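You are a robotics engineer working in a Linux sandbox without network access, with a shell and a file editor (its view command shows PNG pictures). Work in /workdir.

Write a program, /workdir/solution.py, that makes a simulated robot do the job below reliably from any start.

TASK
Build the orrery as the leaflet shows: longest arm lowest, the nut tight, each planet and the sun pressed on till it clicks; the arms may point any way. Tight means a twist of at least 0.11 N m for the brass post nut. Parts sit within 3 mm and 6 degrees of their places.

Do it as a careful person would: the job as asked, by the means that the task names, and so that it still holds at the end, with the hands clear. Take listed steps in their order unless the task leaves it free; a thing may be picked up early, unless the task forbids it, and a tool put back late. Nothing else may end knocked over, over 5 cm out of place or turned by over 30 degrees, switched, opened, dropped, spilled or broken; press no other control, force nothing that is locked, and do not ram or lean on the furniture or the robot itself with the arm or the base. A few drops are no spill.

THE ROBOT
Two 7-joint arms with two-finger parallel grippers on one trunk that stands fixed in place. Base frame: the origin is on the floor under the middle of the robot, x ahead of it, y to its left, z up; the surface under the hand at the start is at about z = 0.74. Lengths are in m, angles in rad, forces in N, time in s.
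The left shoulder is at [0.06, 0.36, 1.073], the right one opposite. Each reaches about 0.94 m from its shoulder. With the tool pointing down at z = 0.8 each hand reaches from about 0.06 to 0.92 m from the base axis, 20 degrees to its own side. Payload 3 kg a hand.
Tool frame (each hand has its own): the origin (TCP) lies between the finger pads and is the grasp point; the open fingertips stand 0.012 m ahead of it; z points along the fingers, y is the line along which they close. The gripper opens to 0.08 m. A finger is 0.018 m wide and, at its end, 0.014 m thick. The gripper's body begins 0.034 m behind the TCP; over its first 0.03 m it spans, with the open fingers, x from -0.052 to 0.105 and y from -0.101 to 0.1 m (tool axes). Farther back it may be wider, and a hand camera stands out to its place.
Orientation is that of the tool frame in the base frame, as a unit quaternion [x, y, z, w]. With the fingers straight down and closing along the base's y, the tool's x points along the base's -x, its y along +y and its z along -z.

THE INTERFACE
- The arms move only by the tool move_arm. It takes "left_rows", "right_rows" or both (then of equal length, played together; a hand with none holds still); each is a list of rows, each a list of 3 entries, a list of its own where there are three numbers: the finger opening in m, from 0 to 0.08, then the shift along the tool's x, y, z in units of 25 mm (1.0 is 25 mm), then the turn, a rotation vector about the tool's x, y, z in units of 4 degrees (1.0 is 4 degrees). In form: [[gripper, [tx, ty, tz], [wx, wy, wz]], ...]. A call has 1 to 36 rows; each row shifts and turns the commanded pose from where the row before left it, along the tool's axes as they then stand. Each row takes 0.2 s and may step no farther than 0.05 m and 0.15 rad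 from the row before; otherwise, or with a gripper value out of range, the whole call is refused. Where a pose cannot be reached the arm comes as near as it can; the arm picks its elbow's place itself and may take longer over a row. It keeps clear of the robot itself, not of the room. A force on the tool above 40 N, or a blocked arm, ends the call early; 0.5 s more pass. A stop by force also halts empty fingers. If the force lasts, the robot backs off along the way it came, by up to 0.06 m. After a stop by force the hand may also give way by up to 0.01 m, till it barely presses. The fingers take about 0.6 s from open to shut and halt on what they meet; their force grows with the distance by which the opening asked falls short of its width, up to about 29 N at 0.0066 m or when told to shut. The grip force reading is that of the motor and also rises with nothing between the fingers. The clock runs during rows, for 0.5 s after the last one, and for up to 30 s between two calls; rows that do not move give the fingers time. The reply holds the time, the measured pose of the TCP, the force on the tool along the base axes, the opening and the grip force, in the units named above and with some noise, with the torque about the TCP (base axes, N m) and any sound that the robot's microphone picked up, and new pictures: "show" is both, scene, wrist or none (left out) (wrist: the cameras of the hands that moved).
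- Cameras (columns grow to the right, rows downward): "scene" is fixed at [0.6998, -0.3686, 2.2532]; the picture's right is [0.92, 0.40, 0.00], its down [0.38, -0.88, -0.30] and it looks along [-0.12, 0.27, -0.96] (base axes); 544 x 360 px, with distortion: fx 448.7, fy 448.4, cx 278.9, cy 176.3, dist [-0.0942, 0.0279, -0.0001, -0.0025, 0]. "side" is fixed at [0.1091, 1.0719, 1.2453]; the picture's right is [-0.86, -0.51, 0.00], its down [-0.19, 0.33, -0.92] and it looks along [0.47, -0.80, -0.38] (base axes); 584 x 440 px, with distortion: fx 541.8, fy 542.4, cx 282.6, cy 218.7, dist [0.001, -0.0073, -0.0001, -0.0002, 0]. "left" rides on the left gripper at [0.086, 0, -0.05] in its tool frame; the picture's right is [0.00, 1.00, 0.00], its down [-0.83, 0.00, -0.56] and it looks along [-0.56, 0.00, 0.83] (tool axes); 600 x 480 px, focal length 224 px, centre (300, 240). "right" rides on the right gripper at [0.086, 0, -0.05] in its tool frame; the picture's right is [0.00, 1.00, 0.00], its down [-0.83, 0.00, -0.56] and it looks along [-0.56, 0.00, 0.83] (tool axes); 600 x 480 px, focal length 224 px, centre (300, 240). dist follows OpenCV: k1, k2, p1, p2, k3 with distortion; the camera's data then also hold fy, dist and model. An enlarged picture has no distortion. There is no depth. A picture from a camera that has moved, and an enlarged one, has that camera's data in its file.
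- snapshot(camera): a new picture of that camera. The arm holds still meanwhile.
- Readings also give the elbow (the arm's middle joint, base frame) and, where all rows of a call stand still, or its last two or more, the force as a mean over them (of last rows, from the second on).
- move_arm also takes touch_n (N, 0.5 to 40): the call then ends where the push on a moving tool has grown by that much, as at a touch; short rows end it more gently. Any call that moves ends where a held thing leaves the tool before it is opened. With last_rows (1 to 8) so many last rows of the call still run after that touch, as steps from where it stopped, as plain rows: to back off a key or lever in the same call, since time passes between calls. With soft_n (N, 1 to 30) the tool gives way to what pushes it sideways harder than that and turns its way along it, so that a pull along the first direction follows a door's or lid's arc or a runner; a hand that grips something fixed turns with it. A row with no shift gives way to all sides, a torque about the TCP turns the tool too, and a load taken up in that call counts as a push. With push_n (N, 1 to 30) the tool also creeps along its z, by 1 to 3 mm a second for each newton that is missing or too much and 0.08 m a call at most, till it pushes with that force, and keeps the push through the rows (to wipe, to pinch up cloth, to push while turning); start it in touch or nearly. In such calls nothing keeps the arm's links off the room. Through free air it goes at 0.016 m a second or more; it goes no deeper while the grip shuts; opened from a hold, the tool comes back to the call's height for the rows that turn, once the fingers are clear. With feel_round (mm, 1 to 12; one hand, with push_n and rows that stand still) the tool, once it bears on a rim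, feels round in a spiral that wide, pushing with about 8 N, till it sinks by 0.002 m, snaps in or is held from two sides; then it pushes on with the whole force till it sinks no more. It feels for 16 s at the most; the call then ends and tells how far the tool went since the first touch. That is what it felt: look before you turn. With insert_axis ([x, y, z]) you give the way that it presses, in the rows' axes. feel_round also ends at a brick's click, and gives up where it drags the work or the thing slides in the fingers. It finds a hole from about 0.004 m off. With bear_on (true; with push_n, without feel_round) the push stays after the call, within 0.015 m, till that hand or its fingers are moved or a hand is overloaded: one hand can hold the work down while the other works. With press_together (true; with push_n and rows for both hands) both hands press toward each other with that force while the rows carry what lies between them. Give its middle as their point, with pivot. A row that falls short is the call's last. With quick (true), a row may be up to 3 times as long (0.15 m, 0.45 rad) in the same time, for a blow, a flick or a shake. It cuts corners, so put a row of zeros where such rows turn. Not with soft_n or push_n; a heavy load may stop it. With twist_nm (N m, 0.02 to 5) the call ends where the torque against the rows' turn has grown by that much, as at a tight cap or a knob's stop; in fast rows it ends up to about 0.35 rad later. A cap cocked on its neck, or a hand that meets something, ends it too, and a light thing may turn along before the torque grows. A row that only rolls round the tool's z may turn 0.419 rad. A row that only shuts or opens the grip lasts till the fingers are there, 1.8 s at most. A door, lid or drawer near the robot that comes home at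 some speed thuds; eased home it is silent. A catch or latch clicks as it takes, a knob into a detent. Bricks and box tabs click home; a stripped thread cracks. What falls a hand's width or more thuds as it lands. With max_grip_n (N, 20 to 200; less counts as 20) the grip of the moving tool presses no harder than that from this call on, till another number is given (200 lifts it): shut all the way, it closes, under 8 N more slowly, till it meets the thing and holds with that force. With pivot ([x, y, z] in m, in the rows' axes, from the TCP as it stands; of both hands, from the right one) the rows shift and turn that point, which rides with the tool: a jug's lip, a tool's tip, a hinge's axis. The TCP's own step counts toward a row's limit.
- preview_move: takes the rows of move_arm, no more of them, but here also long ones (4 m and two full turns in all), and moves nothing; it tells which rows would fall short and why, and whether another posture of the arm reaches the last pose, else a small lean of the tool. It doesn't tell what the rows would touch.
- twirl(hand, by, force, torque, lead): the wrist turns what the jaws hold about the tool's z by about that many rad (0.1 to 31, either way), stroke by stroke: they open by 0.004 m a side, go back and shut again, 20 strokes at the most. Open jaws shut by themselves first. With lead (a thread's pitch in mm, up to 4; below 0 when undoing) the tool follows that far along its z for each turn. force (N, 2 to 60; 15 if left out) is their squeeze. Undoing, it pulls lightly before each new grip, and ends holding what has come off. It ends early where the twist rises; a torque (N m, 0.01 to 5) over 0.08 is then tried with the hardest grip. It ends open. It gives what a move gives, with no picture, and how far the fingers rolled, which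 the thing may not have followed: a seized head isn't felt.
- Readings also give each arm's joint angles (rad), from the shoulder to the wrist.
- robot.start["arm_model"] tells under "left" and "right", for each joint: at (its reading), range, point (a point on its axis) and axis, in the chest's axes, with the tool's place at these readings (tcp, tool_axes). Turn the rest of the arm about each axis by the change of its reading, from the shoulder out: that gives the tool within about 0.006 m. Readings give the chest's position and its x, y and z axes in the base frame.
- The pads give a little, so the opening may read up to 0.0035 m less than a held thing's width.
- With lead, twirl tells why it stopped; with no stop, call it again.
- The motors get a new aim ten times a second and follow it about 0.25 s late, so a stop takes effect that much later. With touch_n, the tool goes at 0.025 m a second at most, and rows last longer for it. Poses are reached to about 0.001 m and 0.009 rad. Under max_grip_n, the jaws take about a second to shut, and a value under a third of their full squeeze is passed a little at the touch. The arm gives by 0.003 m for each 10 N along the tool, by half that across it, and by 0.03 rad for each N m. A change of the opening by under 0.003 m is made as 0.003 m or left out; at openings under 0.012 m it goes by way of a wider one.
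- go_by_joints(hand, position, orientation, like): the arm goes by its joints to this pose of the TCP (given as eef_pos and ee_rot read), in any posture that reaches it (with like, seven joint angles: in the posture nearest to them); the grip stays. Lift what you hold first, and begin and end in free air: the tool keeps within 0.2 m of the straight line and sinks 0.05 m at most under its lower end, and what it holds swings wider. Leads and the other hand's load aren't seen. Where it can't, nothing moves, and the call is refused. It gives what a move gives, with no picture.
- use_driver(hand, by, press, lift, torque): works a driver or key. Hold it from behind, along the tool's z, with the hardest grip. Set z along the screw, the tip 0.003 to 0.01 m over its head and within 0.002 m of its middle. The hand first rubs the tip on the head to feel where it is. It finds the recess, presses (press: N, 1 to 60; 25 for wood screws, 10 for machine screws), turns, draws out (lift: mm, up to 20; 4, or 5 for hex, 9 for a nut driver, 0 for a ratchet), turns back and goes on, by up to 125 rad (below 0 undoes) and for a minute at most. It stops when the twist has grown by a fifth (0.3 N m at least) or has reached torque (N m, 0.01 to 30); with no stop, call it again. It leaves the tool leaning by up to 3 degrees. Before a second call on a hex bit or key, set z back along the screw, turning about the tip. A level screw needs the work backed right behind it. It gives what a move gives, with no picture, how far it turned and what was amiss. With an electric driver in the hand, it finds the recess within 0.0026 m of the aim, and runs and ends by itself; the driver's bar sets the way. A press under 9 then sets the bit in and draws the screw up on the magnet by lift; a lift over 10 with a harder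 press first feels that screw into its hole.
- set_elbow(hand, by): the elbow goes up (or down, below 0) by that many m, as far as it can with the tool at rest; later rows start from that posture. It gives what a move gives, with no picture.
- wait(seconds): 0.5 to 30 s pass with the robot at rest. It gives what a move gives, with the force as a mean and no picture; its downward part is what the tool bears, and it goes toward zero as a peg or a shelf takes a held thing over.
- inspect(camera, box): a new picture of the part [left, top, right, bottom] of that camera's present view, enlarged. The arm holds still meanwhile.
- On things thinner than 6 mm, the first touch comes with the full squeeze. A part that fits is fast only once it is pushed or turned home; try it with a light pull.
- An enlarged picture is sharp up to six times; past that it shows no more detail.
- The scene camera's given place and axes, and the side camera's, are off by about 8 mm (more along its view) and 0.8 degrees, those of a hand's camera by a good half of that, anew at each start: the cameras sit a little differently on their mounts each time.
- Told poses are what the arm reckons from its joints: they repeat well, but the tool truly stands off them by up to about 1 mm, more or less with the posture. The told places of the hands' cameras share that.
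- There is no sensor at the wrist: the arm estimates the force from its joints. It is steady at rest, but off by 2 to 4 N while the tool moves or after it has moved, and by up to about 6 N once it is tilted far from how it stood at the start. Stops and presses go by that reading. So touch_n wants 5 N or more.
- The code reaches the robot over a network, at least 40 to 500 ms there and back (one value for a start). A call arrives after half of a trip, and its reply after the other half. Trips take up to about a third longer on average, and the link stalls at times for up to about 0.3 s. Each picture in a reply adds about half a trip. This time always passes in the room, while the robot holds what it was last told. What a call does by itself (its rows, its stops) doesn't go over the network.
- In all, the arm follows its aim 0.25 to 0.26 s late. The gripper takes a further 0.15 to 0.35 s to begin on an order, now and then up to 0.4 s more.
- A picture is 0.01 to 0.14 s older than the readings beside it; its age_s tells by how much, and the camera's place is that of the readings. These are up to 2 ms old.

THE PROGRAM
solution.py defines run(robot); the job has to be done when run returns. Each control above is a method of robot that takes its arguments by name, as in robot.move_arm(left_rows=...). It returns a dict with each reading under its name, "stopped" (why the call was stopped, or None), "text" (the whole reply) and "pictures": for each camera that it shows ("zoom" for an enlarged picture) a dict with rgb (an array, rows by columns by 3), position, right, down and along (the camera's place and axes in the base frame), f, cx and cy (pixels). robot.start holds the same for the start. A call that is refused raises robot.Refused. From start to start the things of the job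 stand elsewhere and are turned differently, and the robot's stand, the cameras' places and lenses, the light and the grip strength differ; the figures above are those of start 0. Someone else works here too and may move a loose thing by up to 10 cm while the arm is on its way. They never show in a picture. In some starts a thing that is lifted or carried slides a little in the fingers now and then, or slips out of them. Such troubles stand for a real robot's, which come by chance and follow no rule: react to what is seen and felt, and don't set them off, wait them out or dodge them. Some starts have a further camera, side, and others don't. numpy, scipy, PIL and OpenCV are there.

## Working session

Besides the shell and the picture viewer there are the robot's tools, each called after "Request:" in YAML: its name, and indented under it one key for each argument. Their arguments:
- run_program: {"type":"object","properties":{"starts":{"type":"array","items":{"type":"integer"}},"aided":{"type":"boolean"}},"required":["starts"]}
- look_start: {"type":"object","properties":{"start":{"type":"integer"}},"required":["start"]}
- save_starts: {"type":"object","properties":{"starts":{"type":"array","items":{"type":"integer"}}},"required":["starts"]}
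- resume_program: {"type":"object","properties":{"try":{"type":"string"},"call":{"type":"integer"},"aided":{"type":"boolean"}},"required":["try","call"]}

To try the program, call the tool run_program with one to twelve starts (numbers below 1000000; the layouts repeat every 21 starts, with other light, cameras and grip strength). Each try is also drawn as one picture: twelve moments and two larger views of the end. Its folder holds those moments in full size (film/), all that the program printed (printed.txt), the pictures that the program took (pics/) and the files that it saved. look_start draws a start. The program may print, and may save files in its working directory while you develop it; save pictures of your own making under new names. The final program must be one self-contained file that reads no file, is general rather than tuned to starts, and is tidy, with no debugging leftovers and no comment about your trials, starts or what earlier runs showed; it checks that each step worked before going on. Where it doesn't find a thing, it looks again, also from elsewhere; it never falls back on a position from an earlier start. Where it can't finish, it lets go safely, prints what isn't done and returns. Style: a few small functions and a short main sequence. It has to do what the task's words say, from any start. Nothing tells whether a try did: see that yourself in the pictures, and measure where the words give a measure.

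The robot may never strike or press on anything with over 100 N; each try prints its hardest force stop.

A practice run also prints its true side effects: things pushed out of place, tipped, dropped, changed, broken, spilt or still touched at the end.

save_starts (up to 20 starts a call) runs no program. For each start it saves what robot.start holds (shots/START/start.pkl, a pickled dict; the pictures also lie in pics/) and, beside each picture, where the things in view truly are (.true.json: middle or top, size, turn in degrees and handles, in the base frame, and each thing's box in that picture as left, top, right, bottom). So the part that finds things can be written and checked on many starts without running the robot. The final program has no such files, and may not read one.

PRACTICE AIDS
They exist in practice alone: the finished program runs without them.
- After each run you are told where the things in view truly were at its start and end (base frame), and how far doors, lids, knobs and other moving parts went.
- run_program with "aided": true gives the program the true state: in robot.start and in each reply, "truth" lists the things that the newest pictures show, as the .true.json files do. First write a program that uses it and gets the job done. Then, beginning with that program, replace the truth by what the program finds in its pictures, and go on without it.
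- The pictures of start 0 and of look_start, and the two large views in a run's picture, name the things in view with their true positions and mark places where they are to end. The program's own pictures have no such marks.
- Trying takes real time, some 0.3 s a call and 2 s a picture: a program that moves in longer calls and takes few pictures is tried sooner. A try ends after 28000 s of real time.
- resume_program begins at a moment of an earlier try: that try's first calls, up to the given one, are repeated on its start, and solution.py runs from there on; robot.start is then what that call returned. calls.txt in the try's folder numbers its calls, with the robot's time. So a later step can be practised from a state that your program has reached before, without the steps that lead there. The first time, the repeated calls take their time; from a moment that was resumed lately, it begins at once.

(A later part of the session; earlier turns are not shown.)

```bash
cd /workdir && wc -l src/*.py && ls exp tools
```

```text
  151 src/10_geometry.py
  196 src/15_things.py
  125 src/20_view.py
  220 src/30_hand.py
   59 src/40_calib.py
  132 src/45_finding.py
  191 src/50_world.py
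 1074 total
exp:
survey.py

tools:
build.sh
cal1.py
cal2.py
cal3.py
cal_left0.npy
col1.py
core.py
det1.py
dev.py
fake.py
geo1.py
geo2.py
grip1.py
ik1.py
lib0.py
log.sh
montage.py
ortho.py
rl.py
saved.py
show.py
sv.py
t1.py
t2.py
truth_table.py
vis0.py
```

```bash
cd /workdir && cat src/10_geometry.py src/15_things.py
```

```text
"""Builds the orrery in the leaflet's order: the arms, the nut, the sun, the planets and the ring."""
from contextlib import suppress
from dataclasses import dataclass, field
from functools import cached_property, lru_cache
from itertools import product

import cv2
import numpy as np
from numpy.linalg import inv, norm
from scipy.spatial.transform import Rotation

UP = np.array([0.0, 0.0, 1.0])
TOOL_DOWN = np.diag([-1.0, 1.0, -1.0])
CAMERA_AT = np.array([0.086, 0.0, -0.05])
CAMERA_AXES = np.array([[0.0, -0.8269, -0.5623], [1.0, 0.0, 0.0], [0.0, -0.5623, 0.8269]])
YAWS = np.arange(-180, 180, 15)

TABLE_Z, TRAY_Z = 0.740, 0.749
DIAL_HEIGHT, DIAL_RINGS = 0.019, (0.0647, 0.0446)
COLLAR_HEIGHT, SHOULDER_HEIGHT, POST_HEIGHT = 0.040, 0.129, 0.141
HUB_HEIGHT, SOCKET_HEIGHT, PEG_LENGTH, PIN_LENGTH = 0.011, 0.012, 0.011, 0.0075
NUT_HEIGHT, NUT_PIN_HEIGHT, SUN_RADIUS, SUN_HEIGHT = 0.030, 0.0405, 0.020, 0.178
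LIKELY, SURE = 0.42, 0.5

# the arm's colour, length and height, the ball's colours and radius, and the way the arm is to point
PLANETS = {"neptune": ("blue", 0.223, 0.118, "blue", 0.0105, 150),
           "uranus": ("teal", 0.199, 0.107, "teal", 0.011, -150),
           "saturn": ("yellow", 0.164, 0.094, "yellow", 0.013, 180),
           "jupiter": ("brown", 0.124, 0.080, "brown cream", 0.016, 0),
           "mars": ("red", 0.098, 0.077, "red", 0.0075, 180),
           "earth": ("green", 0.078, 0.064, "sea land", 0.0095, 0),
           "venus": ("white", 0.058, 0.053, "white", 0.009, 180),
           "mercury": ("grey", 0.040, 0.044, "grey", 0.0065, 0)}

# logarithms of red over green, of blue over green and of the lightness, against the table's; the lightness's spread
COLOURS = {"table": (0, 0, 0, 0.4), "wood": (0.25, -0.35, 0, 0.4), "paper": (0.06, -0.05, 0.35, 0.25),
           "cloth": (-0.35, 0.41, -0.5, 0.5), "navy": (-0.11, 0.35, -0.9, 0.5), "brass": (0.27, -0.93, -0.2, 0.8),
           "blue": (-0.26, 0.77, -0.45, 0.6), "teal": (-0.7, -0.02, -0.1, 0.5), "yellow": (0.21, -0.78, 0, 0.5),
           "brown": (0.41, -0.43, -0.3, 0.35), "red": (0.8, -0.2, -0.4, 0.5), "green": (-0.72, -0.52, -0.35, 0.5),
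           "white": (0.08, -0.11, 0.25, 0.3), "grey": (0.045, 0.005, -0.22, 0.25), "cream": (0.12, -0.25, 0.25, 0.3),
           "orange": (0.62, -1.18, -0.3, 0.6), "sea": (-0.75, 0.17, -0.55, 0.4), "land": (-0.77, -0.2, -0.55, 0.4),
           "glint": (0.1, -0.53, 0.55, 0.25), "dull": (0.21, -0.6, -0.3, 0.5)}
BRASS = "brass glint dull"


class Failed(Exception):
    """A step did not work."""


class NoWay(Failed):
    """A hand cannot get where it should."""


class Missing(Failed):
    """A part cannot be found."""


class Dropped(Failed):
    """The held part has left the fingers."""


# ---------------------------------------------------------------- geometry

def unit(v):
    return v / np.maximum(norm(v, axis=-1, keepdims=True), 1e-12)


def turn(rotvecs):
    w = np.asarray(rotvecs, float)
    return Rotation.from_rotvec(w.reshape(-1, 3).copy()).as_matrix().reshape(w.shape + (3,))


def rotvec(R):
    return Rotation.from_matrix(R).as_rotvec()


def spin(degrees, axis=UP):
    return turn(np.radians(degrees)[..., None] * np.asarray(axis))


def swing(a, b):
    """The shortest turn that takes direction a to b."""
    axis = np.cross(a, b)
    return turn(unit(axis + 1e-9) * np.arctan2(norm(axis, axis=-1), (a * b).sum(-1))[..., None])


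def angle(a, b):
    return np.degrees(np.arccos(np.clip((unit(a) * unit(b)).sum(-1), -1, 1)))


def heading(v):
    return np.degrees(np.arctan2(v[..., 1], v[..., 0]))


def toward(degrees):
    a = np.radians(degrees)
    return np.stack([np.cos(a), np.sin(a), 0 * a], -1)


def tool(yaw, pitch=0.0):
    """Fingers down, the camera facing yaw; a pitch leans the fingertips that way too."""
    return spin(yaw) @ spin(pitch, [0, -1, 0]) @ TOOL_DOWN


def pose(p, R=np.eye(3)):
    """A pose as a 4 x 4 matrix, or a stack of them."""
    p = np.asarray(p, float)
    T = np.zeros(np.broadcast_shapes(p.shape[:-1], R.shape[:-2]) + (4, 4))
    T[..., :3, :3], T[..., :3, 3], T[..., 3, 3] = R, p, 1
    return T


def place(T):
    return T[..., :3, 3]


def axes(T):
    return T[..., :3, :3]


def axis(T):
    return T[..., :3, 2]


def shifted(T, by):
    return pose(place(T) + by, axes(T))


def carried(T, points):
    """Points given in the frame T, in the frame that T is given in."""
    points = np.asarray(points, float)
    return points @ np.swapaxes(axes(T), -1, -2) + (place(T)[..., None, :] if points.ndim > 1 else place(T))


def nudged(T, x, about):
    """The pose shifted by x[:3] and turned by x[3:] about a point, all in its own frame."""
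    R = turn(x[..., 3:])
    return T @ pose(x[..., :3] + about - R @ about, R)


def grid(*values):
    """All combinations of the values, one column each."""
    return [column.ravel() for column in np.meshgrid(*values, indexing="ij")]


def circle(centre, normal, radius, n=32):
    u = unit(np.cross(normal, [0.3, 0.5, 0.8]))
    a = np.linspace(0, 2 * np.pi, n, endpoint=False)[:, None]
    return centre + radius * (np.cos(a) * u + np.sin(a) * np.cross(normal, u))


# ---------------------------------------------------------------- things

@dataclass(eq=False)
class Solid:
    """A ball, a drum about z or a block, by its middle and its half sizes."""
    kind: str
    centre: np.ndarray
    half: np.ndarray
    colour: str = None
    bore: float = 0.0
    turned: np.ndarray = None

    def spread(self, offsets):
        return self.centre + (offsets if self.turned is None else offsets @ self.turned.T)

    def gap(self, points):
        """The distance to the surface, below 0 inside."""
        d = points - self.centre
        x, y, z = np.moveaxis(abs(d if self.turned is None else d @ self.turned), -1, 0)
        if self.kind == "ball":
            return np.sqrt(x * x + y * y + z * z) - self.half[0]
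        if self.kind == "drum":
            r = np.sqrt(x * x + y * y)
            out = [np.maximum(r - self.half[0], self.bore - r if self.bore else -1), z - self.half[2]]
        else:
            out = [x - self.half[0], y - self.half[1], z - self.half[2]]
        return np.sqrt(sum(np.maximum(o, 0) ** 2 for o in out)) + np.minimum(np.maximum.reduce(out), 0)

    def beads(self):
        """Small balls that line the surface from inside, as rows of x, y, z and radius."""
        if self.kind == "ball":
            return np.append(self.centre, self.half[0])[None]
        r = min(self.half.min(), max(0.002, 0.36 * self.half.min()))
        room = self.half - r
        cells = np.column_stack(grid(*[np.linspace(-1, 1, int(np.ceil(h / r)) + 1) for h in room]))
        cells = cells[abs(cells).max(1) == 1]
        if self.kind == "drum":
            cells[:, :2] = unit(cells[:, :2]) * abs(cells[:, :2]).max(1, keepdims=True)
        return np.column_stack([self.spread(cells * room), np.full(len(cells), r)])

    def probes(self):
        """Where its colour is to show and where not, as rows of points, blur and weight."""
        r = np.sort(self.half)[1]
        if r > 0.03:
            rim = toward(np.arange(0, 360, 12))
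            rim /= abs(rim).max(1, keepdims=True) if self.kind == "block" else 1
            return [(self.spread(rim * (self.half - side * 0.008) + self.half * UP), 0.004, side) for side in (1, -1)]
        core, longest = np.zeros((1, 3)), np.eye(3)[self.half.argmax()]
        if self.bore > r / 2:
            core, r = toward(np.arange(0, 360, 30)) * (r + self.bore) / 2, (r - self.bore) / 2
        elif self.half.max() > 2 * r:
            core = np.linspace(-longest, longest, 10) * (self.half.max() - r)
        weight = min(r, 0.006) / 0.006
        return [(self.spread(core), 0.5 * r, weight), (self.spread(core), 1.5 * r, -weight)]

    def edges(self, eye):
        """The curves that may show as edges from the eye."""
        d, r, h = eye - self.centre, self.half[0], self.half[2] * UP
        if self.kind == "block":
            return [self.spread(self.half * np.roll(np.linspace([-0.97, y, z], [0.97, y, z], 20), k, 1))
                    for y, z, k in product((-1, 1), (-1, 1), range(3))]
        if self.kind == "ball":
            k = r * r / (d @ d)
            return [circle(self.centre + k * d, unit(d), r * np.sqrt(1 - k), 64)]
        rims = [circle(self.centre + end, UP, radius) for end in (h, -h) for radius in (r, self.bore) if radius]
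        side = np.degrees(np.arccos(min(1, r / norm(d[:2]))))
        return rims + [self.centre + r * toward(heading(d) + a) + np.linspace(-0.8 * h, 0.8 * h, 12)
                       for a in (side, -side)]


def ball(centre, radius, colour=None):
    return Solid("ball", np.array(centre, float), np.full(3, radius), colour)


def drum(bottom, top, radius, colour=None, bore=0.0, x=0.0):
    return Solid("drum", np.array([x, 0, (bottom + top) / 2]), np.array([radius, radius, (top - bottom) / 2]),
                 colour, bore)


def block(low, high, colour=None):
    return Solid("block", np.add(low, high) / 2, abs(np.subtract(high, low)) / 2, colour)


@dataclass(eq=False)
class Thing:
    """Solids in a frame of their own, z up when built; pose is None while its place is not known."""
    name: str
    kind: str
    solids: list
    pose: np.ndarray = None
    fitted: bool = False
    shunned: list = field(default_factory=list)

    @cached_property
    def beads(self):
        return np.concatenate([solid.beads() for solid in self.solids])

    @cached_property
    def bounds(self):
        reach = np.array([s.half if s.turned is None else abs(s.turned) @ s.half for s in self.solids])
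        centres = np.array([s.centre for s in self.solids])
        return block((centres - reach).min(0), (centres + reach).max(0))

    def gap(self, points):
        local = carried(inv(self.pose), points)
        return np.minimum.reduce([solid.gap(local) for solid in self.solids])

    def allows(self, points):
        """Whether the points lie away from where it was looked for in vain."""
        return np.all([norm(points - wrong, axis=-1) > 0.015 for wrong in [np.zeros(3), *self.shunned]], 0)

    def at(self, T):
        return Thing(self.name, self.kind, self.solids, T)


def clearance(beads, things, most=0.03):
    """For each row of beads, how far they stay from the things."""
    gaps = np.full(len(beads), most)
    low, high = (beads[..., :3] - beads[..., 3:]).min(1), (beads[..., :3] + beads[..., 3:]).max(1)
    for thing in things:
        middle, half = carried(thing.pose, thing.bounds.centre), abs(axes(thing.pose)) @ thing.bounds.half + most
        rows = np.flatnonzero(((low < middle + half) & (high > middle - half)).all(1))
        row, column = np.nonzero((abs(beads[rows, :, :3] - middle) < half + beads[rows, :, 3:]).all(2))
        near = beads[rows[row], column]
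        np.minimum.at(gaps, rows[row], thing.gap(near[:, :3]) - near[:, 3])
    return gaps


def in_sight(eyes, points, things, skip=0.0007):
    """Whether nothing lies on the line between each eye and its point."""
    way = eyes - points
    steps = np.minimum(skip + np.linspace(0, 1, 60) ** 1.7 * 0.25, norm(way, axis=1, keepdims=True) - 0.03)
    line = points[..., None, :] + unit(way)[:, None] * steps[..., None]
    return clearance(np.concatenate([line, np.zeros_like(line[..., :1])], 2), things, 0.001) > -0.0002


def beads_at(poses, beads):
    points = carried(poses, beads[:, :3])
    return np.concatenate([points, np.broadcast_to(beads[:, 3:], points.shape[:-1] + (1,))], -1)


def make_parts():
    """The kit's parts by name."""
    parts = [Thing("stand", "stand", [drum(0, DIAL_HEIGHT, 0.075, "navy"), drum(DIAL_HEIGHT, COLLAR_HEIGHT, 0.017),
                                      drum(COLLAR_HEIGHT, SHOULDER_HEIGHT, 0.005),
                                      drum(SHOULDER_HEIGHT, POST_HEIGHT, 0.004)])]
    for name, (colour, length, height, tints, radius, _) in PLANETS.items():
        parts.append(Thing(name + " arm", "arm", [
            drum(0, HUB_HEIGHT, 0.013, BRASS, 0.0051), block([0.013, -0.005, 0], [length + 0.005, 0.005, 0.004], colour),
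            drum(0.004, height - SOCKET_HEIGHT, 0.003, x=length),
            drum(height - SOCKET_HEIGHT, height, 0.0055, BRASS, 0.0021, x=length)]))
        collar = PIN_LENGTH - PEG_LENGTH - radius
        parts.append(Thing(name, "planet", [
            ball([0, 0, 0], radius, tints), drum(collar, 0.001 - radius, 0.004, BRASS),
            drum(collar - PIN_LENGTH + 0.002, collar, 0.002, BRASS), drum(collar - PIN_LENGTH, collar - PIN_LENGTH + 0.002, 0.0014)]
            + [drum(-0.0043, -0.001, 0.016)] * (name == "saturn")))
    parts += [Thing("nut", "nut", [drum(0, NUT_HEIGHT, 0.0108, BRASS), drum(NUT_HEIGHT, NUT_PIN_HEIGHT - 0.001, 0.003, BRASS)]),
              Thing("sun", "sun", [ball([0, 0, 0], SUN_RADIUS, "orange")]),
              Thing("ring", "ring", [drum(-0.002, 0.002, 0.0225, "cream", 0.01335)])]
    return {part.name: part for part in parts}


def make_room(front, wall):
    """The table, the wall beside it and the shelf over it."""
    return Thing("room", "room", [block([front, wall, 0.6], [front + 0.8, 1.6, TABLE_Z]),
                                  block([-1, wall - 0.3, 0], [2, wall, 2]),
                                  block([front + 0.44, wall, 1.38], [2, 1.6, 2]),
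                                  block([front + 0.58, wall, 1.26], [2, 1.6, 2])], np.eye(4))


def make_props():
    """What else lies on the table: a tray on each side, the leaflet and a cloth."""
    props, top = [], TRAY_Z - TABLE_Z
    for name, side in (("left tray", 1), ("right tray", -1)):
        posts = [(-0.1245, 0.06, 0.008), (-0.06, 0.085, 0.008), (0, 0.06, 0.008), (0.055, 0.089, 0.008), (-0.13, 0, 0.004),
                 (0.13, 0, 0.004), (0.13, -0.05, 0.004), (-0.13, -0.1, 0.004), (0.122, 0.074, 0.007 - 0.004 * side)]
        props.append(Thing(name, "tray", [block([-0.159, -0.124, 0], [0.159, 0.124, top], "wood")] + [
            block([x - w, side * y - w, top], [x + w, side * y + w, top + 0.013]) for x, y, w in posts]))
    sheet = Solid("block", np.array([0.0705, 0, 0.133]), np.array([0.1505, 0.21, 0.002]), "paper", turned=spin(-62, [0, 1, 0]))
    return props + [Thing("leaflet", "leaflet", [sheet, block([0.09, -0.21, 0], [0.2, 0.21, 0.17])]),
                    Thing("cloth", "cloth", [drum(0, 0.06, 0.11, "cloth"), drum(0, 0.11, 0.14)])]


@lru_cache(maxsize=None)
def gripper(millimetres):
    """The gripper at that opening, in the tool's frame, fingers first."""
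    w = millimetres / 2000
    fingers = [block([-x, side * w, back], [x, side * (w + thick), front]) for side in (1, -1) for x, thick, back, front
               in ((0.009, 0.015, 0.001, 0.0116), (0.0098, 0.018, -0.012, 0.003), (0.0105, 0.0245, -0.036, -0.010))]
    body = [block([-0.0195, -0.102, -0.06], [0.0195, 0.102, -0.034]), block([-0.024, -0.104, -0.106], [0.024, 0.104, -0.048]),
            block([-0.054, -0.018, -0.084], [-0.02, 0.018, -0.0435]), drum(-0.172, -0.104, 0.047),
            block([-0.03, -0.09, -0.142], [0.03, 0.09, -0.112]), block([0.02, -0.014, -0.1], [0.085, 0.014, -0.07]),
            Solid("block", np.array([0.0905, 0, -0.0645]), np.array([0.0145, 0.0145, 0.0145]), turned=spin(42, [0, 1, 0]))]
    return Thing("gripper", "gripper", fingers + body)
```

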